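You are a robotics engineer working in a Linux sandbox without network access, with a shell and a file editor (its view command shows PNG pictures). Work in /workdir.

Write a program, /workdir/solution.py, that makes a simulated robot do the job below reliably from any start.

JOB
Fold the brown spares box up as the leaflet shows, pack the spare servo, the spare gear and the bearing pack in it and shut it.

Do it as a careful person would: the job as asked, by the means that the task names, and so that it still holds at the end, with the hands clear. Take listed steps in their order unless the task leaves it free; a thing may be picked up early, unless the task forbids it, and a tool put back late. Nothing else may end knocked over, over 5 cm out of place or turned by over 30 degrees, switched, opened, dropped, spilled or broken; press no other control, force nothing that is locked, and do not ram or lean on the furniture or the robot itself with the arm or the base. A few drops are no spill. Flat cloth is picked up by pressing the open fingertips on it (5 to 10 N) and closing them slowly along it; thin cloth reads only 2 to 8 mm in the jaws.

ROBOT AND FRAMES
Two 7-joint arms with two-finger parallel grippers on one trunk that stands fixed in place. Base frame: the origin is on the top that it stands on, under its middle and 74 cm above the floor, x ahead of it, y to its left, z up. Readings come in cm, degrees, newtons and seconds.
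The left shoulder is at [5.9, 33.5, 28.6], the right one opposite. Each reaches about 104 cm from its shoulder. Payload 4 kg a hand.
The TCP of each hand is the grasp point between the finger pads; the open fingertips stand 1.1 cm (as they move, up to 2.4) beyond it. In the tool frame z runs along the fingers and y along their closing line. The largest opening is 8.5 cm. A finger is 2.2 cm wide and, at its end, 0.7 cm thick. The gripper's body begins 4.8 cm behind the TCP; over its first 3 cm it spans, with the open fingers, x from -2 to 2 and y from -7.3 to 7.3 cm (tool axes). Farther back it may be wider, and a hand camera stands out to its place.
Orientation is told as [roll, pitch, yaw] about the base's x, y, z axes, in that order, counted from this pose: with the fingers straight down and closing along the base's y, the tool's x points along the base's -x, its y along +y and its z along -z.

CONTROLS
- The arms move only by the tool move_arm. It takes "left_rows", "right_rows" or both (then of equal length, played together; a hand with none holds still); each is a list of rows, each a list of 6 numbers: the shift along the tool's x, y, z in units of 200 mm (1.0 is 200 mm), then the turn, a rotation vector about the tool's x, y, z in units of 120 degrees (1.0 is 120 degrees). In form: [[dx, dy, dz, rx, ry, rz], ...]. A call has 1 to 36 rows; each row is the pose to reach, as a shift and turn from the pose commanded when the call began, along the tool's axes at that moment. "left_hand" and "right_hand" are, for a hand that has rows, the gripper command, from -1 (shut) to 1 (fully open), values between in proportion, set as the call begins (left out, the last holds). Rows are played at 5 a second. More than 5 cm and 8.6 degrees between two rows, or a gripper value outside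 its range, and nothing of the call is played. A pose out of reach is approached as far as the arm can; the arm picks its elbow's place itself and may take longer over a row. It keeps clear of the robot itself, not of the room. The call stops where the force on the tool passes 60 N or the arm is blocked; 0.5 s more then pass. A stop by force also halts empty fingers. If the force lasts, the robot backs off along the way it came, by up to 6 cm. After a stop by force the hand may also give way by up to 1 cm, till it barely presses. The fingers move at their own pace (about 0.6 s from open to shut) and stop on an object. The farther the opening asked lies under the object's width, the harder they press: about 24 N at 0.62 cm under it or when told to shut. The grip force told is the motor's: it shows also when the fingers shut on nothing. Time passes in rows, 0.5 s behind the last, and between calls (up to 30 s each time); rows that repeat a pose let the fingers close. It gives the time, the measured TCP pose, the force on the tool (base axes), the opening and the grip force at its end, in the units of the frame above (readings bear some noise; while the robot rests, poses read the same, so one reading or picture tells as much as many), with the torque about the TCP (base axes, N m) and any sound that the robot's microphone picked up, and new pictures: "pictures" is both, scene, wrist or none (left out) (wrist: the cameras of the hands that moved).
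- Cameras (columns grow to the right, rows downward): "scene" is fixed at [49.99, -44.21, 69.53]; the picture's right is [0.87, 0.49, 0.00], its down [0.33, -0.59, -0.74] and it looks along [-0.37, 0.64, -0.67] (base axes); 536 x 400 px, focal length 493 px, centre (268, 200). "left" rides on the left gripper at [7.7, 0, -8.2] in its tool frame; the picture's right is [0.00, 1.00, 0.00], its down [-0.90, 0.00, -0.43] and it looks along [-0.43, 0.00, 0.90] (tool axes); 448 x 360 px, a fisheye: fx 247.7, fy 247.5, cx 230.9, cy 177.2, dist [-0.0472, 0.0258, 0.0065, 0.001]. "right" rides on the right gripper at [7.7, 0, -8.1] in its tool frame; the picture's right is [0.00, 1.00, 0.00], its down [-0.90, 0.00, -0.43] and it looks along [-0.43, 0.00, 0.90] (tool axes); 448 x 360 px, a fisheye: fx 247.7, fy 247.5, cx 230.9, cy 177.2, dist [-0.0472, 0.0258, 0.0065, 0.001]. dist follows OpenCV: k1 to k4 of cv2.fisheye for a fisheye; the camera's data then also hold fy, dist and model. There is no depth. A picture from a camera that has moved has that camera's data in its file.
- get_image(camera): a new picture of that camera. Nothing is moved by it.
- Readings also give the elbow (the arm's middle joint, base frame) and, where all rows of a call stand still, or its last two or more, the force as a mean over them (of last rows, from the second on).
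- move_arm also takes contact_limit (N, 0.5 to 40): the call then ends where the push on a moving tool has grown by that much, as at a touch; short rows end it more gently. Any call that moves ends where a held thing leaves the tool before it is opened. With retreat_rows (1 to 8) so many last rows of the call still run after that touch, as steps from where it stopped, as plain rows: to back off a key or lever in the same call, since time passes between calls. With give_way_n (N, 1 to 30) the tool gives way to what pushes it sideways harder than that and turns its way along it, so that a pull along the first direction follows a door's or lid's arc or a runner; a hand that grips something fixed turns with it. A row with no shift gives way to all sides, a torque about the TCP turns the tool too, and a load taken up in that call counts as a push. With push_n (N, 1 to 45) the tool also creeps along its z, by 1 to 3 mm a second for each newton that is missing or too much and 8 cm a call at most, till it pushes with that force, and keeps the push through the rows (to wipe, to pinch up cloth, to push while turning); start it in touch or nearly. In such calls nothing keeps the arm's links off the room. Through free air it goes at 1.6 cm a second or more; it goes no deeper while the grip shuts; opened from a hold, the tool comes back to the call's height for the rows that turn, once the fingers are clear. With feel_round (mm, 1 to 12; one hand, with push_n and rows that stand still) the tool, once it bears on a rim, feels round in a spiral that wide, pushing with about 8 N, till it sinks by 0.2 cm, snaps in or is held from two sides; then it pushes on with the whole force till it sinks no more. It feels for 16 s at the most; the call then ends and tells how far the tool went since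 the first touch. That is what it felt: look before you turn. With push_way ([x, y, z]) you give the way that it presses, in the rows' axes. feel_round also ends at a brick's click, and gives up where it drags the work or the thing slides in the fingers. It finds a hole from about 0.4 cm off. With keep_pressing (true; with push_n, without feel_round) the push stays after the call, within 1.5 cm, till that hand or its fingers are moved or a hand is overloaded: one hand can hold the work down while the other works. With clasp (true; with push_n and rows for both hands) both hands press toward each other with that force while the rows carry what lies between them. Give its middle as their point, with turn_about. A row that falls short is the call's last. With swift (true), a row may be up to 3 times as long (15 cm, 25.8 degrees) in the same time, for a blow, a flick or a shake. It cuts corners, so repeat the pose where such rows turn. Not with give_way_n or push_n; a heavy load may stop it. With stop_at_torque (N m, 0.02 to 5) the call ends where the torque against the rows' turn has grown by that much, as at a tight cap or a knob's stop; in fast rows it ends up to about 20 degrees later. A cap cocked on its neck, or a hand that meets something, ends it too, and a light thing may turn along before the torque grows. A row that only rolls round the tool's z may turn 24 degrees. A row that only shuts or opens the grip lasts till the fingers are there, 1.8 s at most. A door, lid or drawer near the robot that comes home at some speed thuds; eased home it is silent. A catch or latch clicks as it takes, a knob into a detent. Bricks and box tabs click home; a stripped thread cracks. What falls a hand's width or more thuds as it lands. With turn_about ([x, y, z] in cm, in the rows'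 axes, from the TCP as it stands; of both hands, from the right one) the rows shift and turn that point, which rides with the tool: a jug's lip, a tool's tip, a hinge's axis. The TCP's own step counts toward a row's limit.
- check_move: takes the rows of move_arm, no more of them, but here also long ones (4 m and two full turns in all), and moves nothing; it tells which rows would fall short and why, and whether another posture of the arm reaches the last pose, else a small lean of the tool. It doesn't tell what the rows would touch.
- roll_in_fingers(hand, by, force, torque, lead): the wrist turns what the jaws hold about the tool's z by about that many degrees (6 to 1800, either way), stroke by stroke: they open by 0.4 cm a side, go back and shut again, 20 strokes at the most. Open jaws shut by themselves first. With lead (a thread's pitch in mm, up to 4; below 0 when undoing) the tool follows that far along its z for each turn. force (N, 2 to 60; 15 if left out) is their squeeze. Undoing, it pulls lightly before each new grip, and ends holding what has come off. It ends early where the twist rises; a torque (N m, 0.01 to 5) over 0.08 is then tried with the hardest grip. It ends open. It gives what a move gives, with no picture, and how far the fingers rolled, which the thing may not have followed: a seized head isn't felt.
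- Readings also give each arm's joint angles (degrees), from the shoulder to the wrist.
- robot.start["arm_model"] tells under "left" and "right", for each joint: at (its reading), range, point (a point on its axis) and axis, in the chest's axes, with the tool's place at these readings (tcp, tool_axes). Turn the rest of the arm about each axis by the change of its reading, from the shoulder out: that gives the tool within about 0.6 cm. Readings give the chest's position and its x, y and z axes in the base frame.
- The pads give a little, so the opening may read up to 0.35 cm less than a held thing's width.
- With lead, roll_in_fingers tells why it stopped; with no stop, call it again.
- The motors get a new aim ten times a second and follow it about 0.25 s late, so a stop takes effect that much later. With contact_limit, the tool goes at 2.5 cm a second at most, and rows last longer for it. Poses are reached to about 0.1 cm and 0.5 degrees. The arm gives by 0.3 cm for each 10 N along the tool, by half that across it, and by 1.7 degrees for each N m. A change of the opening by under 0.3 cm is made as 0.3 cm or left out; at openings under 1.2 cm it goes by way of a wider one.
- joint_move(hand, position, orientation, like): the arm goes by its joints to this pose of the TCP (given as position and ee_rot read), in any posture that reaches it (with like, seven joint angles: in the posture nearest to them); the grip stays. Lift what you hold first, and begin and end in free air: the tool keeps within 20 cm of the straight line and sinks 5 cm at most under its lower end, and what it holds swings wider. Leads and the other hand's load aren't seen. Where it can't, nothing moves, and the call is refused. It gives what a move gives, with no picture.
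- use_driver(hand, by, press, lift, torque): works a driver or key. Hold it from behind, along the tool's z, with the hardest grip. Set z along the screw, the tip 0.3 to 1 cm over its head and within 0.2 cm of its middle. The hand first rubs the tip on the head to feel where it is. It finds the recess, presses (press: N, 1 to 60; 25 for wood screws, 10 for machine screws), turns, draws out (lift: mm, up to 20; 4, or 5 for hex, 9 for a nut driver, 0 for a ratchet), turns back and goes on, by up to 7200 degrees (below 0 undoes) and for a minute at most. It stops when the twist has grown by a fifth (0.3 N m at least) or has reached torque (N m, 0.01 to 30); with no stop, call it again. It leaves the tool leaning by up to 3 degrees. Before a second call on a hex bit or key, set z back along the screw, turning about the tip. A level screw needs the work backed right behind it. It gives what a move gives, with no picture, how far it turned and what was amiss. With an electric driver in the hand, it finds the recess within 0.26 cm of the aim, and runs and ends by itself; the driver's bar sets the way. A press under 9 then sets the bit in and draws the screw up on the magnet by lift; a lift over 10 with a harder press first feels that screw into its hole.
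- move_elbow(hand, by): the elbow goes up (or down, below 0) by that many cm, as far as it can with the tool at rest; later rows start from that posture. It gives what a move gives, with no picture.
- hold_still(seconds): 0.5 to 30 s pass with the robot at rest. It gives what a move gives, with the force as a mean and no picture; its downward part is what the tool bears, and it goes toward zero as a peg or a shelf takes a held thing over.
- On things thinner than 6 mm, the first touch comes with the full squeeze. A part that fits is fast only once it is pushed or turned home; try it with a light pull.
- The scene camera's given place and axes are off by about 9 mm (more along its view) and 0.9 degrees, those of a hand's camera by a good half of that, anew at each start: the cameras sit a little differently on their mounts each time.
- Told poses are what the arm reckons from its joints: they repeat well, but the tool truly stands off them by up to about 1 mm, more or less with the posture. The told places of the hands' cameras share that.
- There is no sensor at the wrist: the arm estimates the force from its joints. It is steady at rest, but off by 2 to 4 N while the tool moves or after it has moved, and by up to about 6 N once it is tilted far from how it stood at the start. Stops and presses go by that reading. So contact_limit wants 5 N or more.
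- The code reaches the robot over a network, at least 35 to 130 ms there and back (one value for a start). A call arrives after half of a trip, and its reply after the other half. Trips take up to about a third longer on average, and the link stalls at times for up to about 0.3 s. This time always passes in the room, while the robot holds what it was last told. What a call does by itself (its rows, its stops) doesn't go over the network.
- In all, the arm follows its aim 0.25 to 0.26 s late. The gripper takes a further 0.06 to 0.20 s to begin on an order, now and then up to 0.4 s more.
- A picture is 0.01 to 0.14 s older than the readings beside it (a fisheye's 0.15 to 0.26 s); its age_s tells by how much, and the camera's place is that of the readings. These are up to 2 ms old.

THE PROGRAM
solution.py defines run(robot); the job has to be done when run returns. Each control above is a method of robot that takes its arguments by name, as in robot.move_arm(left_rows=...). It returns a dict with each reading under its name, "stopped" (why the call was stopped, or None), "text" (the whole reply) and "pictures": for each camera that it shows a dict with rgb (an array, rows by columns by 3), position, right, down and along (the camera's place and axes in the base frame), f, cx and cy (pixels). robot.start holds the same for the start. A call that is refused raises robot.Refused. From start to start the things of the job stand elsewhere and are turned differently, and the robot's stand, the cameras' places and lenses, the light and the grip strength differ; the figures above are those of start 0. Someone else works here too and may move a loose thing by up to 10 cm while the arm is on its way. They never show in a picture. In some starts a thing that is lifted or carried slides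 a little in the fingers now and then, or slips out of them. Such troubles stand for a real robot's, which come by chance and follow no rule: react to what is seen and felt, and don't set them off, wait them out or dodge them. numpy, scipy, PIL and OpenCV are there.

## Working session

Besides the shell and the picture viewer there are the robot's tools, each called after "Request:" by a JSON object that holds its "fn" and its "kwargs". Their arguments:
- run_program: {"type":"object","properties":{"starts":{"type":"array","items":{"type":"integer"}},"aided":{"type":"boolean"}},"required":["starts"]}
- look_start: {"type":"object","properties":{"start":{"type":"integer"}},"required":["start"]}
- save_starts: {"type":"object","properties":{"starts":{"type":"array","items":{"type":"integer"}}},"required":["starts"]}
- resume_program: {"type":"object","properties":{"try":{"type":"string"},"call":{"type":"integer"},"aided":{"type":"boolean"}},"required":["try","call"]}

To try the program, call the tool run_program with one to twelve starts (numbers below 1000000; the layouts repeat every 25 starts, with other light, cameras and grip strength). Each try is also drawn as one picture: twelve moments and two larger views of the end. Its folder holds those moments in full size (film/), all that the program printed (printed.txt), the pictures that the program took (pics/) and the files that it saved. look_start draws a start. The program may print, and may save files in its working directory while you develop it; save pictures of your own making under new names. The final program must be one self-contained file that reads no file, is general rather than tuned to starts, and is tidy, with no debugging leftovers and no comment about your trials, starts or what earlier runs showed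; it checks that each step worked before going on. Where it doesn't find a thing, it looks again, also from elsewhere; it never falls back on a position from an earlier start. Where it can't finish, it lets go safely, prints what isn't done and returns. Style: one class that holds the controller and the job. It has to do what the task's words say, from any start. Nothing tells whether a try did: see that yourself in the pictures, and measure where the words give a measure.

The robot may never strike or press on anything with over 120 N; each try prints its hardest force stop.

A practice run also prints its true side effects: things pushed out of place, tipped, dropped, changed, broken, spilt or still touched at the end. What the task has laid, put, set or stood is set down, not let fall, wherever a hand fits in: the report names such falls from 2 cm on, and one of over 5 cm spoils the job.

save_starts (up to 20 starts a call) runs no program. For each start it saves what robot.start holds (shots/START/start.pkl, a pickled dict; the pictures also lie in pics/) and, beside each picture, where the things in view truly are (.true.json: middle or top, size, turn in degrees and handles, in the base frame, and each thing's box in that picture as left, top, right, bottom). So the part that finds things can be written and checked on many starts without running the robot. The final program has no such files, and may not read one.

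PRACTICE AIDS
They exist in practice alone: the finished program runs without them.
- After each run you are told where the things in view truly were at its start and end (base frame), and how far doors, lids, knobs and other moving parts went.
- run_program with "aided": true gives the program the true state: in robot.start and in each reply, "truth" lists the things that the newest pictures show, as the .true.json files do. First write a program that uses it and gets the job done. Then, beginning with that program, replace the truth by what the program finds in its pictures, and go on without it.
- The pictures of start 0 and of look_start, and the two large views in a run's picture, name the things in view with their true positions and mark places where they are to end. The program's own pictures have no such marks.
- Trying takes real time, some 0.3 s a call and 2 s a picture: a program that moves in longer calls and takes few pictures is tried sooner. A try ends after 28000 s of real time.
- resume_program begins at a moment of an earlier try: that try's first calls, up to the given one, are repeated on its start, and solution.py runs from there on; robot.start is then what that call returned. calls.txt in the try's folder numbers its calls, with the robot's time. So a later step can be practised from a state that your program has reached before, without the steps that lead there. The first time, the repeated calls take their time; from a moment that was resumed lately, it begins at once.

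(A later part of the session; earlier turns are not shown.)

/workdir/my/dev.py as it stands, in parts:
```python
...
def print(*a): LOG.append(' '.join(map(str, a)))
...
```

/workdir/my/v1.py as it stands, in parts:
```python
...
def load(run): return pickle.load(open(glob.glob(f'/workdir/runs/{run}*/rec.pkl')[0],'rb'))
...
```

Request:
{"fn": "run_program", "kwargs": {"starts": [300,301,302,303,305,306,310,314,316,318,320,322]}}

```text
start 300: the program ran to its end; ended at 1475 s after 813 calls; force stops 0; side effects: none; picture: runs/110_start300/film.png
truly, at the start (base frame, cm): brown spares box middle [15.9, 13.5, 0.2], turned 9.0 degrees; spare servo middle [16.8, -14.1, 1.0], turned -32.0 degrees; brown spares box inside top [15.9, 13.7, 0.3], turned 9.0 degrees; spare gear middle [4.2, -11.8, 1.0], turned -132.0 degrees; bearing pack middle [17.8, 60.9, 1.1], turned -113.0 degrees; brown spares box right front ear middle [29.4, 5.3, 0.2], turned to -0.0 degrees (shut 90.0, open 0.0); brown spares box right side middle [27.8, 15.4, 0.2], turned to 0.0 degrees (shut 90.0, open 0.0); brown spares box inner wall middle [18.3, -1.8, 0.2], turned to 0.0 degrees (shut 90.0, open 0.0); brown spares box wall top middle [17.9, 0.9, 0.2], turned to -0.0 degrees (shut 90.0, open 0.0); brown spares box front wall middle [17.5, 3.6, 0.2], turned to -0.0 degrees (shut 90.0, open 0.0); brown spares box right back ear middle [26.2, 25.3, 0.2], turned to 0.0 degrees (shut 90.0, open 0.0); brown spares box right lid wing middle [23.7, 34.9, 0.2], turned to 0.0 degrees (shut 90.0, open 0.0)
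truly, at the end (base frame, cm): 
truly, parts that move: brown spares box right front ear turns from 90 (shut) to 0 (open) degrees: -0 at the start, -12.5 to 157.4 on the way, 89.6 at the end; brown spares box right side turns from 90 (shut) to 0 (open) degrees: 0 at the start, 0 to 140.5 on the way, 89.7 at the end; brown spares box inner wall turns from 90 (shut) to 0 (open) degrees: 0 at the start, 0 to 125.8 on the way, 101.4 at the end; brown spares box wall top turns from 90 (shut) to 0 (open) degrees: -0 at the start, -2.1 to 80.9 on the way, 77.6 at the end; brown spares box front wall turns from 90 (shut) to 0 (open) degrees: -0 at the start, -0 to 91.7 on the way, 89.6 at the end; brown spares box right back ear turns from 90 (shut) to 0 (open) degrees: 0 at the start, -12.5 to 154 on the way, 89.4 at the end; brown spares box right lid wing turns from 90 (shut) to 0 (open) degrees: 0 at the start, 0 to 159.3 on the way, 94.7 at the end; brown spares box left front ear turns from 90 (shut) to 0 (open) degrees: -0 at the start, -11.7 to 161 on the way, 89.6 at the end
The box is folded, packed and shut.

start 301: the program ran to its end; ended at 1383 s after 796 calls; force stops 0; side effects: none; picture: runs/110_start301/film.png
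truly, at the start (base frame, cm): brown spares box middle [15.4, -15.1, 0.2], turned 167.0 degrees; spare servo middle [4.7, 15.0, 1.0], turned 163.0 degrees; brown spares box inside top [15.4, -15.2, 0.3], turned 167.0 degrees; spare gear middle [18.8, 12.7, 1.0], turned 46.0 degrees; bearing pack middle [18.5, -58.9, 1.1], turned -152.0 degrees; box leaflet middle [46.6, -17.8, 13.3], turned -85.0 degrees; brown spares box left front ear middle [29.4, -7.7, 0.2], turned to -0.0 degrees (shut 90.0, open 0.0); brown spares box left side middle [27.2, -17.7, 0.2], turned to 0.0 degrees (shut 90.0, open 0.0); brown spares box wall top middle [18.2, -2.6, 0.2], turned to -0.0 degrees (shut 90.0, open 0.0); brown spares box front wall middle [17.6, -5.2, 0.2], turned to -0.0 degrees (shut 90.0, open 0.0); brown spares box inner wall middle [18.8, 0.1, 0.2], turned to 0.0 degrees (shut 90.0, open 0.0); brown spares box left lid wing middle [21.8, -36.9, 0.2], turned to 0.0 degrees (shut 90.0, open 0.0); brown spares box left back ear middle [25.0, -27.5, 0.2], turned to 0.0 degrees (shut 90.0, open 0.0)
truly, at the end (base frame, cm): brown spares box inside top [25.5, 25.1, 0.3], turned -43.0 degrees; box leaflet middle [46.6, -17.8, 13.3], turned -85.0 degrees
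truly, parts that move: brown spares box left front ear turns from 90 (shut) to 0 (open) degrees: -0 at the start, -6.3 to 157.2 on the way, 89.6 at the end; brown spares box left side turns from 90 (shut) to 0 (open) degrees: 0 at the start, 0 to 137.5 on the way, 89.6 at the end; brown spares box wall top turns from 90 (shut) to 0 (open) degrees: -0 at the start, -2 to 91.1 on the way, 86.3 at the end; brown spares box front wall turns from 90 (shut) to 0 (open) degrees: -0 at the start, -0.2 to 91.5 on the way, 89.4 at the end; brown spares box inner wall turns from 90 (shut) to 0 (open) degrees: 0 at the start, 0 to 124.8 on the way, 93.3 at the end; brown spares box left lid wing turns from 90 (shut) to 0 (open) degrees: 0 at the start, 0 to 156.9 on the way, 93 at the end; brown spares box left back ear turns from 90 (shut) to 0 (open) degrees: 0 at the start, -6.2 to 155.2 on the way, 89.5 at the end; brown spares box right front ear turns from 90 (shut) to 0 (open) degrees: -0 at the start, -12.3 to 156.8 on the way, 89.6 at the end
The box is folded, packed and shut.

start 302: the program ran to its end; ended at 1314 s after 767 calls; force stops 0; side effects: none; picture: runs/110_start302/film.png
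truly, at the start (base frame, cm): brown spares box middle [16.3, 16.0, 0.2], turned 176.0 degrees; spare servo middle [15.5, 42.8, 1.0], turned -163.0 degrees; brown spares box inside top [16.2, 15.9, 0.3], turned 176.0 degrees; spare gear middle [7.9, 56.5, 1.0], turned -140.0 degrees; bearing pack middle [16.5, -24.0, 1.1], turned -45.0 degrees; box leaflet middle [43.7, 15.2, 13.3], turned -103.0 degrees; brown spares box left back ear middle [27.6, 5.3, 0.2], turned to 0.0 degrees (shut 90.0, open 0.0); brown spares box left lid wing middle [26.0, -4.6, 0.2], turned to 0.0 degrees (shut 90.0, open 0.0); brown spares box left side middle [28.3, 15.3, 0.2], turned to 0.0 degrees (shut 90.0, open 0.0); brown spares box back wall middle [15.6, 6.0, 0.2], turned to -0.0 degrees (shut 90.0, open 0.0); brown spares box lid middle [15.0, -3.5, 0.2], turned to 0.0 degrees (shut 90.0, open 0.0); brown spares box left front ear middle [28.9, 25.5, 0.2], turned to -0.0 degrees (shut 90.0, open 0.0); brown spares box lid flap middle [14.4, -12.6, 0.2], turned to 0.0 degrees (shut 90.0, open 0.0); brown spares box front wall middle [16.9, 26.1, 0.2], turned to -0.0 degrees (shut 90.0, open 0.0)
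truly, at the end (base frame, cm): box leaflet middle [43.7, 15.2, 13.3], turned -103.0 degrees
truly, parts that move: brown spares box left back ear turns from 90 (shut) to 0 (open) degrees: 0 at the start, -13.8 to 154.5 on the way, 89.5 at the end; brown spares box left lid wing turns from 90 (shut) to 0 (open) degrees: 0 at the start, 0 to 158.6 on the way, 93.9 at the end; brown spares box left side turns from 90 (shut) to 0 (open) degrees: 0 at the start, 0 to 141.2 on the way, 89.6 at the end; brown spares box back wall turns from 90 (shut) to 0 (open) degrees: -0 at the start, -0.2 to 90.5 on the way, 87.5 at the end; brown spares box lid turns from 90 (shut) to 0 (open) degrees: 0 at the start, -0.2 to 94.5 on the way, 94.5 at the end; brown spares box left front ear turns from 90 (shut) to 0 (open) degrees: -0 at the start, -13.8 to 157.7 on the way, 89.6 at the end; brown spares box lid flap turns from 90 (shut) to 0 (open) degrees: 0 at the start, 0 to 100.7 on the way, 84.9 at the end; brown spares box front wall turns from 90 (shut) to 0 (open) degrees: -0 at the start, -0.2 to 91.3 on the way, 89.5 at the end
The box is folded, packed and shut.

start 303: the program ran to its end; ended at 1386 s after 828 calls; force stops 0; side effects: none; picture: runs/110_start303/film.png
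truly, at the start (base frame, cm): brown spares box middle [16.5, 6.3, 0.2], turned -8.0 degrees; spare servo middle [6.4, -21.7, 1.0], turned -10.0 degrees; brown spares box inside top [16.6, 6.5, 0.3], turned -8.0 degrees; spare gear middle [18.0, -19.4, 1.0], turned -59.0 degrees; bearing pack middle [18.7, 55.1, 1.1], turned -132.0 degrees; brown spares box right front ear middle [27.0, -5.5, 0.2], turned to -0.0 degrees (shut 90.0, open 0.0); brown spares box right side middle [28.5, 4.6, 0.2], turned to 0.0 degrees (shut 90.0, open 0.0); brown spares box right lid wing middle [30.2, 24.5, 0.2], turned to 0.0 degrees (shut 90.0, open 0.0); brown spares box lid flap middle [20.5, 34.7, 0.2], turned to 0.0 degrees (shut 90.0, open 0.0); brown spares box right back ear middle [29.8, 14.5, 0.2], turned to 0.0 degrees (shut 90.0, open 0.0); brown spares box lid middle [19.3, 25.7, 0.2], turned to 0.0 degrees (shut 90.0, open 0.0); brown spares box front wall middle [15.1, -3.7, 0.2], turned to -0.0 degrees (shut 90.0, open 0.0); brown spares box wall top middle [14.7, -6.4, 0.2], turned to -0.0 degrees (shut 90.0, open 0.0); brown spares box inner wall middle [14.4, -9.1, 0.2], turned to 0.0 degrees (shut 90.0, open 0.0); brown spares box back wall middle [17.9, 16.3, 0.2], turned to -0.0 degrees (shut 90.0, open 0.0)
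truly, at the end (base frame, cm): 
truly, parts that move: brown spares box right front ear turns from 90 (shut) to 0 (open) degrees: -0 at the start, -9.9 to 162.9 on the way, 89.6 at the end; brown spares box right side turns from 90 (shut) to 0 (open) degrees: 0 at the start, 0 to 139.3 on the way, 89.8 at the end; brown spares box right lid wing turns from 90 (shut) to 0 (open) degrees: 0 at the start, 0 to 161.9 on the way, 96.1 at the end; brown spares box lid flap turns from 90 (shut) to 0 (open) degrees: 0 at the start, 0 to 95 on the way, 84.2 at the end; brown spares box right back ear turns from 90 (shut) to 0 (open) degrees: 0 at the start, -9.8 to 160.5 on the way, 89.4 at the end; brown spares box lid turns from 90 (shut) to 0 (open) degrees: 0 at the start, -0.2 to 94.7 on the way, 94.7 at the end; brown spares box front wall turns from 90 (shut) to 0 (open) degrees: -0 at the start, -0.3 to 91.2 on the way, 89.4 at the end; brown spares box wall top turns from 90 (shut) to 0 (open) degrees: -0 at the start, -2.1 to 90.9 on the way, 86 at the end
The box is folded, packed and shut.

start 305: the program ran to its end; ended at 1333 s after 779 calls; force stops 0; side effects: none; picture: runs/110_start305/film.png
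truly, at the start (base frame, cm): brown spares box middle [20.2, -8.5, 0.2], turned 166.0 degrees; spare servo middle [33.0, 15.0, 1.0], turned -37.0 degrees; brown spares box inside top [20.1, -8.6, 0.3], turned 166.0 degrees; spare gear middle [11.2, 24.6, 1.0], turned 98.0 degrees; bearing pack middle [23.4, -55.9, 1.1], turned 122.0 degrees; brown spares box left front ear middle [34.3, -1.4, 0.2], turned to -0.0 degrees (shut 90.0, open 0.0); box leaflet middle [50.0, -18.7, 13.3], turned -93.0 degrees; brown spares box left lid wing middle [26.1, -30.5, 0.2], turned to 0.0 degrees (shut 90.0, open 0.0); brown spares box inner wall middle [23.9, 6.6, 0.2], turned to 0.0 degrees (shut 90.0, open 0.0); brown spares box wall top middle [23.2, 4.0, 0.2], turned to -0.0 degrees (shut 90.0, open 0.0); brown spares box front wall middle [22.6, 1.3, 0.2], turned to -0.0 degrees (shut 90.0, open 0.0); brown spares box left side middle [31.9, -11.4, 0.2], turned to 0.0 degrees (shut 90.0, open 0.0); brown spares box left back ear middle [29.4, -21.1, 0.2], turned to 0.0 degrees (shut 90.0, open 0.0); brown spares box lid flap middle [13.2, -36.4, 0.2], turned to 0.0 degrees (shut 90.0, open 0.0); brown spares box lid middle [15.4, -27.5, 0.2], turned to 0.0 degrees (shut 90.0, open 0.0); brown spares box right front ear middle [10.9, 4.4, 0.2], turned to -0.0 degrees (shut 90.0, open 0.0)
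truly, at the end (base frame, cm): brown spares box middle [35.1, 28.2, 0.2], turned -180.0 degrees; brown spares box inside top [35.1, 28.0, 0.3], turned -180.0 degrees; box leaflet middle [50.0, -18.7, 13.3], turned -93.0 degrees
truly, parts that move: brown spares box left front ear turns from 90 (shut) to 0 (open) degrees: -0 at the start, -9.8 to 155.9 on the way, 89.6 at the end; brown spares box left lid wing turns from 90 (shut) to 0 (open) degrees: 0 at the start, 0 to 158.4 on the way, 94.1 at the end; brown spares box inner wall turns from 90 (shut) to 0 (open) degrees: 0 at the start, -1.1 to 125.2 on the way, 97.1 at the end; brown spares box wall top turns from 90 (shut) to 0 (open) degrees: -0 at the start, -0 to 84.3 on the way, 82.2 at the end; brown spares box front wall turns from 90 (shut) to 0 (open) degrees: -0 at the start, -0.1 to 92.2 on the way, 89.5 at the end; brown spares box left side turns from 90 (shut) to 0 (open) degrees: 0 at the start, 0 to 139.3 on the way, 89.7 at the end; brown spares box left back ear turns from 90 (shut) to 0 (open) degrees: 0 at the start, -9.8 to 156.5 on the way, 89.4 at the end; brown spares box lid flap turns from 90 (shut) to 0 (open) degrees: 0 at the start, 0 to 101.1 on the way, 84.8 at the end
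The box is folded, packed and shut.

start 306: the program ran to its end; ended at 1444 s after 804 calls; force stops 0; side effects: none; picture: runs/110_start306/film.png
truly, at the start (base frame, cm): brown spares box middle [8.8, -17.6, 0.2], turned 168.0 degrees; spare servo middle [24.5, 16.8, 1.0], turned 75.0 degrees; brown spares box inside top [8.8, -17.8, 0.3], turned 168.0 degrees; spare gear middle [7.3, 9.0, 1.0], turned -72.0 degrees; bearing pack middle [21.6, -44.3, 1.1], turned -123.0 degrees; box leaflet middle [43.7, -11.5, 13.3], turned -75.0 degrees; brown spares box left front ear middle [22.8, -10.2, 0.2], turned to -0.0 degrees (shut 90.0, open 0.0); brown spares box left side middle [20.6, -20.2, 0.2], turned to 0.0 degrees (shut 90.0, open 0.0); brown spares box inner wall middle [12.1, -2.5, 0.2], turned to 0.0 degrees (shut 90.0, open 0.0); brown spares box wall top middle [11.6, -5.1, 0.2], turned to -0.0 degrees (shut 90.0, open 0.0); brown spares box front wall middle [11.0, -7.8, 0.2], turned to -0.0 degrees (shut 90.0, open 0.0); brown spares box left back ear middle [18.5, -30.0, 0.2], turned to 0.0 degrees (shut 90.0, open 0.0)
truly, at the end (base frame, cm): box leaflet middle [43.7, -11.5, 13.3], turned -75.0 degrees
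truly, parts that move: brown spares box left front ear turns from 90 (shut) to 0 (open) degrees: -0 at the start, -12.8 to 163.8 on the way, 89.6 at the end; brown spares box left side turns from 90 (shut) to 0 (open) degrees: 0 at the start, 0 to 140.7 on the way, 89.6 at the end; brown spares box inner wall turns from 90 (shut) to 0 (open) degrees: 0 at the start, 0 to 127 on the way, 97.4 at the end; brown spares box wall top turns from 90 (shut) to 0 (open) degrees: -0 at the start, -1.4 to 85.5 on the way, 81.7 at the end; brown spares box front wall turns from 90 (shut) to 0 (open) degrees: -0 at the start, -0 to 91.6 on the way, 89.5 at the end; brown spares box left back ear turns from 90 (shut) to 0 (open) degrees: 0 at the start, -12.8 to 160.4 on the way, 89.6 at the end; brown spares box right front ear turns from 90 (shut) to 0 (open) degrees: -0 at the start, -15.8 to 156.7 on the way, 89.6 at the end; brown spares box right side turns from 90 (shut) to 0 (open) degrees: 0 at the start, 0 to 141.8 on the way, 89.6 at the end
The box is folded, packed and shut.

start 310: the program ran to its end; ended at 1325 s after 767 calls; force stops 0; side effects: none; picture: runs/110_start310/film.png
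truly, at the start (base frame, cm): brown spares box middle [5.9, -13.8, 0.2], turned -178.0 degrees; spare servo middle [0.0, 17.6, 1.0], turned 65.0 degrees; brown spares box inside top [5.9, -14.0, 0.3], turned -178.0 degrees; spare gear middle [9.7, 23.5, 1.0], turned 166.0 degrees; bearing pack middle [20.2, -61.3, 1.1], turned -19.0 degrees; box leaflet middle [39.0, -23.3, 13.3], turned -107.0 degrees; brown spares box left lid wing middle [17.6, -33.4, 0.2], turned to 0.0 degrees (shut 90.0, open 0.0); brown spares box left front ear middle [17.6, -3.2, 0.2], turned to -0.0 degrees (shut 90.0, open 0.0); brown spares box left side middle [18.0, -13.5, 0.2], turned to 0.0 degrees (shut 90.0, open 0.0); brown spares box left back ear middle [18.3, -23.5, 0.2], turned to 0.0 degrees (shut 90.0, open 0.0); brown spares box lid flap middle [6.8, -42.5, 0.2], turned to 0.0 degrees (shut 90.0, open 0.0)
truly, at the end (base frame, cm): box leaflet middle [39.0, -23.3, 13.3], turned -107.0 degrees
truly, parts that move: brown spares box left lid wing turns from 90 (shut) to 0 (open) degrees: 0 at the start, 0 to 158.5 on the way, 94.1 at the end; brown spares box left front ear turns from 90 (shut) to 0 (open) degrees: -0 at the start, -7.1 to 159.6 on the way, 89.6 at the end; brown spares box left side turns from 90 (shut) to 0 (open) degrees: 0 at the start, 0 to 138 on the way, 89.6 at the end; brown spares box left back ear turns from 90 (shut) to 0 (open) degrees: 0 at the start, -7.1 to 156 on the way, 89.4 at the end; brown spares box lid flap turns from 90 (shut) to 0 (open) degrees: 0 at the start, 0 to 97.3 on the way, 84.8 at the end; brown spares box front wall turns from 90 (shut) to 0 (open) degrees: -0 at the start, -0 to 91.9 on the way, 89.4 at the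 end; brown spares box wall top turns from 90 (shut) to 0 (open) degrees: -0 at the start, -0 to 90.5 on the way, 86.5 at the end; brown spares box inner wall turns from 90 (shut) to 0 (open) degrees: 0 at the start, -1.5 to 125.7 on the way, 92.7 at the end
The box is folded, packed and shut.

start 314: the program ran to its end; ended at 1217 s after 711 calls; force stops 0; side effects: none; picture: runs/110_start314/film.png
truly, at the start (base frame, cm): brown spares box middle [26.5, 35.7, 0.2], turned 123.0 degrees; spare servo middle [47.8, 50.7, 1.0], turned 21.0 degrees; brown spares box inside top [26.4, 35.6, 0.3], turned 123.0 degrees; spare gear middle [25.0, 57.5, 1.0], turned -45.0 degrees; bearing pack middle [3.2, -9.8, 1.1], turned 153.0 degrees; box leaflet middle [31.8, 1.8, 13.3], turned -149.0 degrees; brown spares box inner wall middle [39.6, 44.1, 0.2], turned to 0.0 degrees (shut 90.0, open 0.0); brown spares box wall top middle [37.3, 42.6, 0.2], turned to -0.0 degrees (shut 90.0, open 0.0); brown spares box right front ear middle [28.7, 51.4, 0.2], turned to -0.0 degrees (shut 90.0, open 0.0); brown spares box front wall middle [35.0, 41.1, 0.2], turned to -0.0 degrees (shut 90.0, open 0.0); brown spares box left back ear middle [24.6, 20.2, 0.2], turned to 0.0 degrees (shut 90.0, open 0.0); brown spares box left side middle [33.0, 25.6, 0.2], turned to 0.0 degrees (shut 90.0, open 0.0); brown spares box left front ear middle [41.7, 31.1, 0.2], turned to -0.0 degrees (shut 90.0, open 0.0); brown spares box left lid wing middle [15.7, 15.7, 0.2], turned to 0.0 degrees (shut 90.0, open 0.0); brown spares box right side middle [20.0, 45.9, 0.2], turned to 0.0 degrees (shut 90.0, open 0.0); brown spares box back wall middle [18.1, 30.3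, 0.2], turned to -0.0 degrees (shut 90.0, open 0.0)
truly, at the end (base frame, cm): brown spares box inside top [27.2, 28.5, 0.3], turned -43.0 degrees; box leaflet middle [31.8, 1.8, 13.3], turned -149.0 degrees; brown spares box right side middle [34.2, 21.8, 2.6], turned to 89.6 degrees (shut 90.0, open 0.0); brown spares box wall top middle [22.1, 23.0, 5.0], turned to 83.8 degrees (shut 90.0, open 0.0); brown spares box right lid wing middle [34.1, 22.6, 2.8], turned to 93.4 degrees (shut 90.0, open 0.0)
truly, parts that move: brown spares box inner wall turns from 90 (shut) to 0 (open) degrees: 0 at the start, 0 to 124.6 on the way, 95.3 at the end; brown spares box wall top turns from 90 (shut) to 0 (open) degrees: -0 at the start, -2 to 87.6 on the way, 83.8 at the end; brown spares box right front ear turns from 90 (shut) to 0 (open) degrees: -0 at the start, -9.6 to 153.6 on the way, 89.6 at the end; brown spares box front wall turns from 90 (shut) to 0 (open) degrees: -0 at the start, -0.2 to 91.4 on the way, 89.4 at the end; brown spares box left back ear turns from 90 (shut) to 0 (open) degrees: 0 at the start, -11.4 to 154.6 on the way, 89.5 at the end; brown spares box left side turns from 90 (shut) to 0 (open) degrees: 0 at the start, 0 to 140 on the way, 89.6 at the end; brown spares box left front ear turns from 90 (shut) to 0 (open) degrees: -0 at the start, -11.4 to 159.8 on the way, 89.6 at the end; brown spares box left lid wing turns from 90 (shut) to 0 (open) degrees: 0 at the start, 0 to 158.2 on the way, 93.9 at the end
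The box is folded, packed and shut.

start 316: the program ran to its end; ended at 1370 s after 799 calls; force stops 0; side effects: none; picture: runs/110_start316/film.png
truly, at the start (base frame, cm): brown spares box middle [27.2, 38.5, 0.2], turned 151.0 degrees; spare servo middle [31.5, 63.1, 1.0], turned 170.0 degrees; brown spares box inside top [27.1, 38.4, 0.3], turned 151.0 degrees; spare gear middle [46.9, 57.7, 1.0], turned -30.0 degrees; bearing pack middle [12.6, 7.8, 1.1], turned 143.0 degrees; box leaflet middle [31.6, -3.4, 13.3], turned -150.0 degrees; brown spares box inner wall middle [34.8, 52.1, 0.2], turned to 0.0 degrees (shut 90.0, open 0.0); brown spares box wall top middle [33.4, 49.7, 0.2], turned to -0.0 degrees (shut 90.0, open 0.0); brown spares box front wall middle [32.1, 47.3, 0.2], turned to -0.0 degrees (shut 90.0, open 0.0); brown spares box left front ear middle [42.7, 41.6, 0.2], turned to -0.0 degrees (shut 90.0, open 0.0); brown spares box left lid wing middle [27.1, 15.7, 0.2], turned to 0.0 degrees (shut 90.0, open 0.0); brown spares box left side middle [37.7, 32.6, 0.2], turned to 0.0 degrees (shut 90.0, open 0.0); brown spares box right front ear middle [21.7, 53.3, 0.2], turned to -0.0 degrees (shut 90.0, open 0.0); brown spares box left back ear middle [32.8, 23.9, 0.2], turned to 0.0 degrees (shut 90.0, open 0.0); brown spares box right side middle [16.7, 44.4, 0.2], turned to 0.0 degrees (shut 90.0, open 0.0); brown spares box back wall middle [22.3, 29.7, 0.2], turned to -0.0 degrees (shut 90.0, open 0.0)
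truly, at the end (base frame, cm): brown spares box inside top [27.9, 24.6, 0.3], turned -44.0 degrees; box leaflet middle [31.6, -3.4, 13.3], turned -150.0 degrees; brown spares box right side middle [34.7, 17.8, 2.6], turned to 89.6 degrees (shut 90.0, open 0.0); brown spares box wall top middle [22.7, 19.2, 5.0], turned to 82.0 degrees (shut 90.0, open 0.0); brown spares box right lid wing middle [34.7, 18.5, 2.9], turned to 91.8 degrees (shut 90.0, open 0.0); brown spares box front wall middle [22.4, 19.0, 2.6], turned to 89.5 degrees (shut 90.0, open 0.0); brown spares box inner wall middle [22.9, 19.5, 2.7], turned to 97.2 degrees (shut 90.0, open 0.0); brown spares box lid flap middle [23.3, 19.8, 2.5], turned to 85.1 degrees (shut 90.0, open 0.0)
truly, parts that move: brown spares box inner wall turns from 90 (shut) to 0 (open) degrees: 0 at the start, 0 to 126.1 on the way, 97.2 at the end; brown spares box wall top turns from 90 (shut) to 0 (open) degrees: -0 at the start, -1.5 to 85.7 on the way, 82 at the end; brown spares box front wall turns from 90 (shut) to 0 (open) degrees: -0 at the start, -0 to 92.2 on the way, 89.5 at the end; brown spares box left front ear turns from 90 (shut) to 0 (open) degrees: -0 at the start, -2.8 to 156.3 on the way, 89.6 at the end; brown spares box left lid wing turns from 90 (shut) to 0 (open) degrees: 0 at the start, 0 to 157.8 on the way, 93.5 at the end; brown spares box left side turns from 90 (shut) to 0 (open) degrees: 0 at the start, 0 to 135.5 on the way, 89.6 at the end; brown spares box right front ear turns from 90 (shut) to 0 (open) degrees: -0 at the start, -8.5 to 157.7 on the way, 89.6 at the end; brown spares box left back ear turns from 90 (shut) to 0 (open) degrees: 0 at the start, -2.8 to 153 on the way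, 89.6 at the end
The box is folded, packed and shut.

start 318: the program ran to its end; ended at 1367 s after 785 calls; force stops 0; side effects: none; picture: runs/110_start318/film.png
truly, at the start (base frame, cm): brown spares box middle [17.4, -12.8, 0.2], turned 167.0 degrees; spare servo middle [9.2, 10.8, 1.0], turned 89.0 degrees; brown spares box inside top [17.4, -12.9, 0.3], turned 167.0 degrees; spare gear middle [14.6, 21.1, 1.0], turned 44.0 degrees; bearing pack middle [18.1, -49.3, 1.1], turned -10.0 degrees; box leaflet middle [44.3, -25.4, 13.3], turned -98.0 degrees; brown spares box left front ear middle [31.5, -5.5, 0.2], turned to -0.0 degrees (shut 90.0, open 0.0); brown spares box left side middle [29.2, -15.5, 0.2], turned to 0.0 degrees (shut 90.0, open 0.0); brown spares box left lid wing middle [23.7, -34.7, 0.2], turned to 0.0 degrees (shut 90.0, open 0.0)
truly, at the end (base frame, cm): brown spares box inside top [35.8, 27.9, 0.3], turned 121.0 degrees; box leaflet middle [44.3, -25.4, 13.3], turned -98.0 degrees
truly, parts that move: brown spares box left front ear turns from 90 (shut) to 0 (open) degrees: -0 at the start, -14.7 to 156.5 on the way, 89.6 at the end; brown spares box left side turns from 90 (shut) to 0 (open) degrees: 0 at the start, 0 to 141.6 on the way, 89.7 at the end; brown spares box left lid wing turns from 90 (shut) to 0 (open) degrees: 0 at the start, 0 to 158.3 on the way, 93.9 at the end; brown spares box right front ear turns from 90 (shut) to 0 (open) degrees: -0 at the start, -7.5 to 160.1 on the way, 89.7 at the end; brown spares box inner wall turns from 90 (shut) to 0 (open) degrees: 0 at the start, -1.6 to 124.4 on the way, 99 at the end; brown spares box wall top turns from 90 (shut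) to 0 (open) degrees: -0 at the start, -0 to 83.1 on the way, 80.5 at the end; brown spares box front wall turns from 90 (shut) to 0 (open) degrees: -0 at the start, -0.1 to 91.3 on the way, 89.5 at the end; brown spares box right side turns from 90 (shut) to 0 (open) degrees: 0 at the start, 0 to 138.2 on the way, 89.6 at the end
The box is folded, packed and shut.

start 320: the program ran to its end; ended at 1274 s after 742 calls; force stops 0; side effects: none; picture: runs/110_start320/film.png
truly, at the start (base frame, cm): brown spares box middle [12.4, -15.0, 0.2], turned 177.0 degrees; spare servo middle [15.4, 21.7, 1.0], turned 127.0 degrees; brown spares box inside top [12.4, -15.1, 0.3], turned 177.0 degrees; spare gear middle [1.0, 9.4, 1.0], turned 35.0 degrees; bearing pack middle [16.9, -56.8, 1.1], turned 1.0 degrees; box leaflet middle [41.5, -22.0, 13.3], turned -103.0 degrees; brown spares box left lid wing middle [22.3, -35.5, 0.2], turned to 0.0 degrees (shut 90.0, open 0.0); brown spares box left front ear middle [25.0, -5.4, 0.2], turned to -0.0 degrees (shut 90.0, open 0.0); brown spares box lid flap middle [10.8, -43.6, 0.2], turned to 0.0 degrees (shut 90.0, open 0.0)
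truly, at the end (base frame, cm): brown spares box inside top [33.4, 30.1, 0.3], turned 176.0 degrees; box leaflet middle [41.5, -22.0, 13.3], turned -103.0 degrees
truly, parts that move: brown spares box left lid wing turns from 90 (shut) to 0 (open) degrees: 0 at the start, 0 to 156.4 on the way, 92.9 at the end; brown spares box left front ear turns from 90 (shut) to 0 (open) degrees: -0 at the start, -6.6 to 158 on the way, 89.6 at the end; brown spares box lid flap turns from 90 (shut) to 0 (open) degrees: 0 at the start, 0 to 104.6 on the way, 85 at the end; brown spares box right front ear turns from 90 (shut) to 0 (open) degrees: -0 at the start, -2.9 to 155.1 on the way, 89.6 at the end; brown spares box inner wall turns from 90 (shut) to 0 (open) degrees: 0 at the start, -1.5 to 125.5 on the way, 97.2 at the end; brown spares box wall top turns from 90 (shut) to 0 (open) degrees: -0 at the start, -0 to 84 on the way, 82 at the end; brown spares box front wall turns from 90 (shut) to 0 (open) degrees: -0 at the start, -0.9 to 91.9 on the way, 89.5 at the end; brown spares box right side turns from 90 (shut) to 0 (open) degrees: 0 at the start, 0 to 135.9 on the way, 89.6 at the end
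The box is folded, packed and shut.

start 322: the program ran to its end; ended at 1238 s after 696 calls; force stops 0; side effects: none; picture: runs/110_start322/film.png
truly, at the start (base frame, cm): brown spares box middle [25.5, -21.3, 0.2], turned 12.0 degrees; spare servo middle [25.2, -60.3, 1.0], turned 97.0 degrees; brown spares box inside top [25.4, -21.1, 0.3], turned 12.0 degrees; spare gear middle [26.5, -52.2, 1.0], turned 30.0 degrees; bearing pack middle [26.1, 18.0, 1.1], turned -119.0 degrees; brown spares box right front ear middle [39.4, -28.8, 0.2], turned to -0.0 degrees (shut 90.0, open 0.0); brown spares box inner wall middle [28.7, -36.5, 0.2], turned to 0.0 degrees (shut 90.0, open 0.0); brown spares box wall top middle [28.1, -33.8, 0.2], turned to -0.0 degrees (shut 90.0, open 0.0); brown spares box front wall middle [27.5, -31.1, 0.2], turned to -0.0 degrees (shut 90.0, open 0.0); brown spares box right back ear middle [35.2, -9.0, 0.2], turned to 0.0 degrees (shut 90.0, open 0.0); brown spares box right lid wing middle [32.1, 0.5, 0.2], turned to 0.0 degrees (shut 90.0, open 0.0); brown spares box right side middle [37.3, -18.8, 0.2], turned to 0.0 degrees (shut 90.0, open 0.0); brown spares box left front ear middle [15.8, -33.8, 0.2], turned to -0.0 degrees (shut 90.0, open 0.0)
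truly, at the end (base frame, cm): 
truly, parts that move: brown spares box right front ear turns from 90 (shut) to 0 (open) degrees: -0 at the start, -13.7 to 161.3 on the way, 89.6 at the end; brown spares box inner wall turns from 90 (shut) to 0 (open) degrees: 0 at the start, 0 to 126.6 on the way, 100.9 at the end; brown spares box wall top turns from 90 (shut) to 0 (open) degrees: -0 at the start, -1.2 to 82.1 on the way, 79.4 at the end; brown spares box front wall turns from 90 (shut) to 0 (open) degrees: -0 at the start, -0.9 to 92.3 on the way, 89.6 at the end; brown spares box right back ear turns from 90 (shut) to 0 (open) degrees: 0 at the start, -13.7 to 158.4 on the way, 89.6 at the end; brown spares box right lid wing turns from 90 (shut) to 0 (open) degrees: 0 at the start, 0 to 157.2 on the way, 93.4 at the end; brown spares box right side turns from 90 (shut) to 0 (open) degrees: 0 at the start, 0 to 141.1 on the way, 89.6 at the end; brown spares box left front ear turns from 90 (shut) to 0 (open) degrees: -0 at the start, -7.6 to 157.6 on the way, 89.6 at the end
The box is folded, packed and shut.
```

```bash
cd /workdir && cp solution.py my/solution_110.py && cat > my/fin.py <<'F'
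import sys,glob,cv2,numpy as np,json
# for each try: the hand picture after the last item was packed, and the last film frame / last look
rows=[]
for d in sorted(glob.glob(f'/workdir/runs/{sys.argv[1]}_*')):
    fs=sorted(glob.glob(d+'/pics/*.png')); cams=[f.split('_')[-1][:-4] for f in fs]
    singles=[i for i in range(len(fs)) if cams[i]!='scene' and not('scene' in cams[i+1:i+3] and int(fs[i+cams[i:].index('scene')].split('/')[-1].split('_')[0])-int(fs[i].split('/')[-1].split('_')[0])<3)]
    k=singles[-1]; cam=cams[k]; j=next(i for i in range(k+1,len(fs)) if cams[i]==cam)
    ims=[cv2.imread(fs[j]),cv2.imread(fs[-3]),cv2.imread(fs[-2])]
    ims=[cv2.resize(i[0:300,40:420],(213,168)) for i in ims]
    cv2.putText(ims[0],d[-4:],(2,14),0,0.5,(0,0,255),2); rows.append(np.hstack(ims))
if len(rows)%2: rows.append(rows[0]*0)
cv2.imwrite('/workdir/my/m.png',np.vstack([np.hstack(rows[i:i+2]) for i in range(0,len(rows),2)]))
F
python my/fin.py 110
```

```text
(no output)
```

View /workdir/my/m.png

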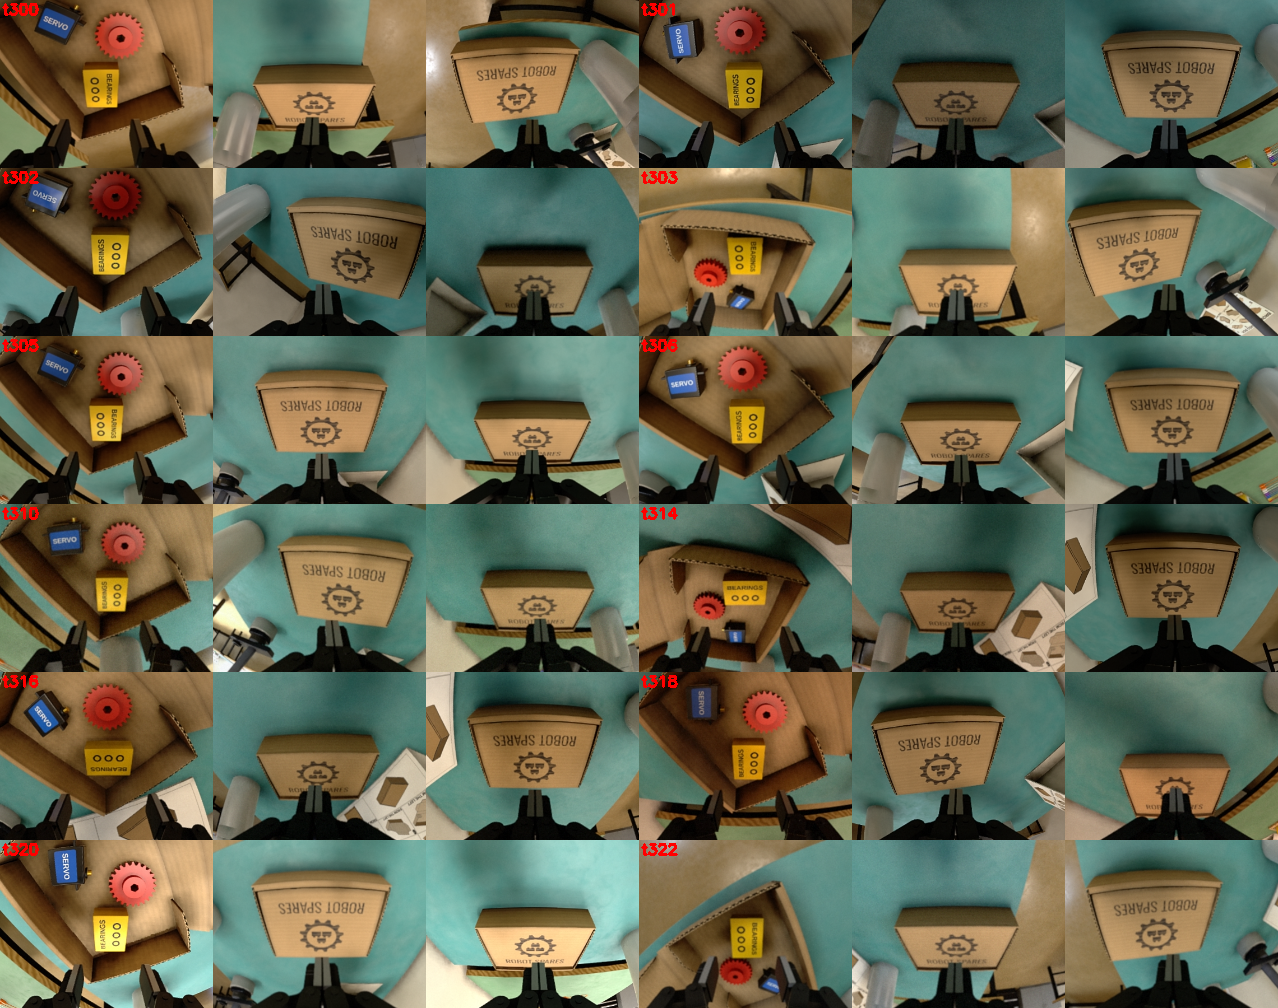

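```bash
cd /workdir && python - <<'F'
import pickle,glob
for d in sorted(glob.glob('runs/105*')):
    R=pickle.load(open(d+'/rec.pkl','rb'))
    o=''
    for r in R:
        A=r['truth'][1]
        if r['step'] in('wall top','back wall','lid') : o+=f" {r['step']}:{A.get('wall top')}/{A.get('inner wall')}"
    print(d[-3:],o)
F
grep -n "def roll_path" -A22 src/b_moves.py; grep -n "def shut_paths\|def lid_\|def .*shut" src/b_moves.py; grep -n "^def " src/b_moves.py; grep "==" runs/105_start210/log.txt
```

```text
201  wall top:83.9/95.2 back wall:83.5/95.6 lid:81.8/97.4
202  wall top:85.6/93.5 back wall:85.3/93.9 lid:82.7/96.6
205  wall top:85.6/93.5 back wall:85.2/93.9 lid:82.4/98.1
206  wall top:85.7/93.4 back wall:85.3/93.8 lid:83.1/96.1
208  wall top:83.0/96.1 back wall:82.6/96.4 lid:80.6/98.4
210  wall top:81.0/98.1 back wall:80.5/98.5 lid:79.5/99.7
211  wall top:81.4/97.7 back wall:81.0/98.0 lid:80.0/99.0
214  wall top:84.1/95.0 back wall:83.7/95.4 lid:81.1/98.4
216  wall top:90.1/89.1 back wall:89.5/89.6
218  wall top:87.2/91.9 back wall:86.8/92.3 lid:83.2/97.1
220  wall top:80.7/98.3 back wall:80.4/98.7 lid:79.2/100.5
223  wall top:84.8/94.3 back wall:84.5/94.7 lid:82.5/96.8
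105:def roll_path(angles):
106-    """Push the front wall up and roll the inner wall over the ears: the fingertips' places, and the creases.
107-
108-    The first six places bring the front wall up: by the inner wall where that stands upright, and by
109-    friction on the ridge where it has been rolled over before.
110-    """
111-    states = [{**angles, "front wall": a} for a in np.linspace(min(angles["front wall"], 80.0), 90.0, 4)]
112-    if angles.get("wall top", 0.0) + angles["inner wall"] < 75:
113-        tips = [on_panel(state, "inner wall", 0.0, -16.2, 0.0) - 1.1 * Y for state in states]
114-        lead = np.array([[0.0, -2.0, 4.5], [0.0, -2.0, 0.6]])
115-        roll = [(-5.0, 6.8, 3, 65), (-3.0, 5.4, 6, 85), (-2.8, 4.3, 8, 95), (-3.0, 3.3, 15, 105), (-3.6, 2.6, 25, 112)]
116-    else:
117-        tips = [on_panel(state, "wall top", 0.0, -13.09, 0.0) - [0.0, 0.4, 0.3] for state in states]
118-        lead = np.array([[0.0, -2.0, 5.0], [0.0, -1.2, 0.2]])
119-        roll = [(-5.3, 5.0, 40, 85), (-4.6, 4.2, 40, 92), (-4.2, 3.3, 40, 100)]
120-    tips, states = [*(tips[0] + lead), *tips], [angles, angles, *states]
121-    for y, z, top, inner in roll + [(-4.5, 2.2, 40, 116), (-5.2, 2.1, 50, 118), (-5.9, 2.1, 56, 120)]:
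122-        if z < tips[5][2]:
123-            tips.append(np.array([0.0, y, z]))
124-            states.append({**states[5], "wall top": top, "inner wall": inner})
125-    return np.array(tips), states
126-
127-
148:def shut_strokes(angles):
4:def make_stroke(turns, places, states, cost, openings=0.0, samples=None, touching=FINGER_BALLS + 2,
27:def leanings(cameras, tilts, leans):
34:def on_tips(turns, tips, length=TIP):
40:def finger_reach(turns, normal):
46:def hold_stroke(states, spots):
56:def crease_stroke(angles, name):
75:def ear_stroke(angles, name):
95:def front_wall_stroke(angles):
105:def roll_path(angles):
128:def roll_stroke(angles):
135:def raise_stroke(angles):
148:def shut_strokes(angles):
215:def step_strokes(name):
238:def make_step(name):
251:def remaining(stages, done):
256:def raised_sides(angles):
261:def nudge_stroke(length):
271:def tow_stroke(angles):
284:def grasp_stroke(name):
302:def view_stroke(height):
== 113 left side t=224
== 150 right side t=295
== 202 right back ear t=389
== 231 left back ear t=446
== 257 right front ear t=495
== 284 left front ear t=549
== 310 inner wall t=603
== 351 front wall t=664
== 381 wall top t=708
== 432 right lid wing t=790
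== 470 left lid wing t=867
== 504 lid flap t=929
== 563 back wall t=1004
== 613 pack spare servo
== 638 pack spare gear
== 660 pack bearing pack
== 682 lid t=1212
```

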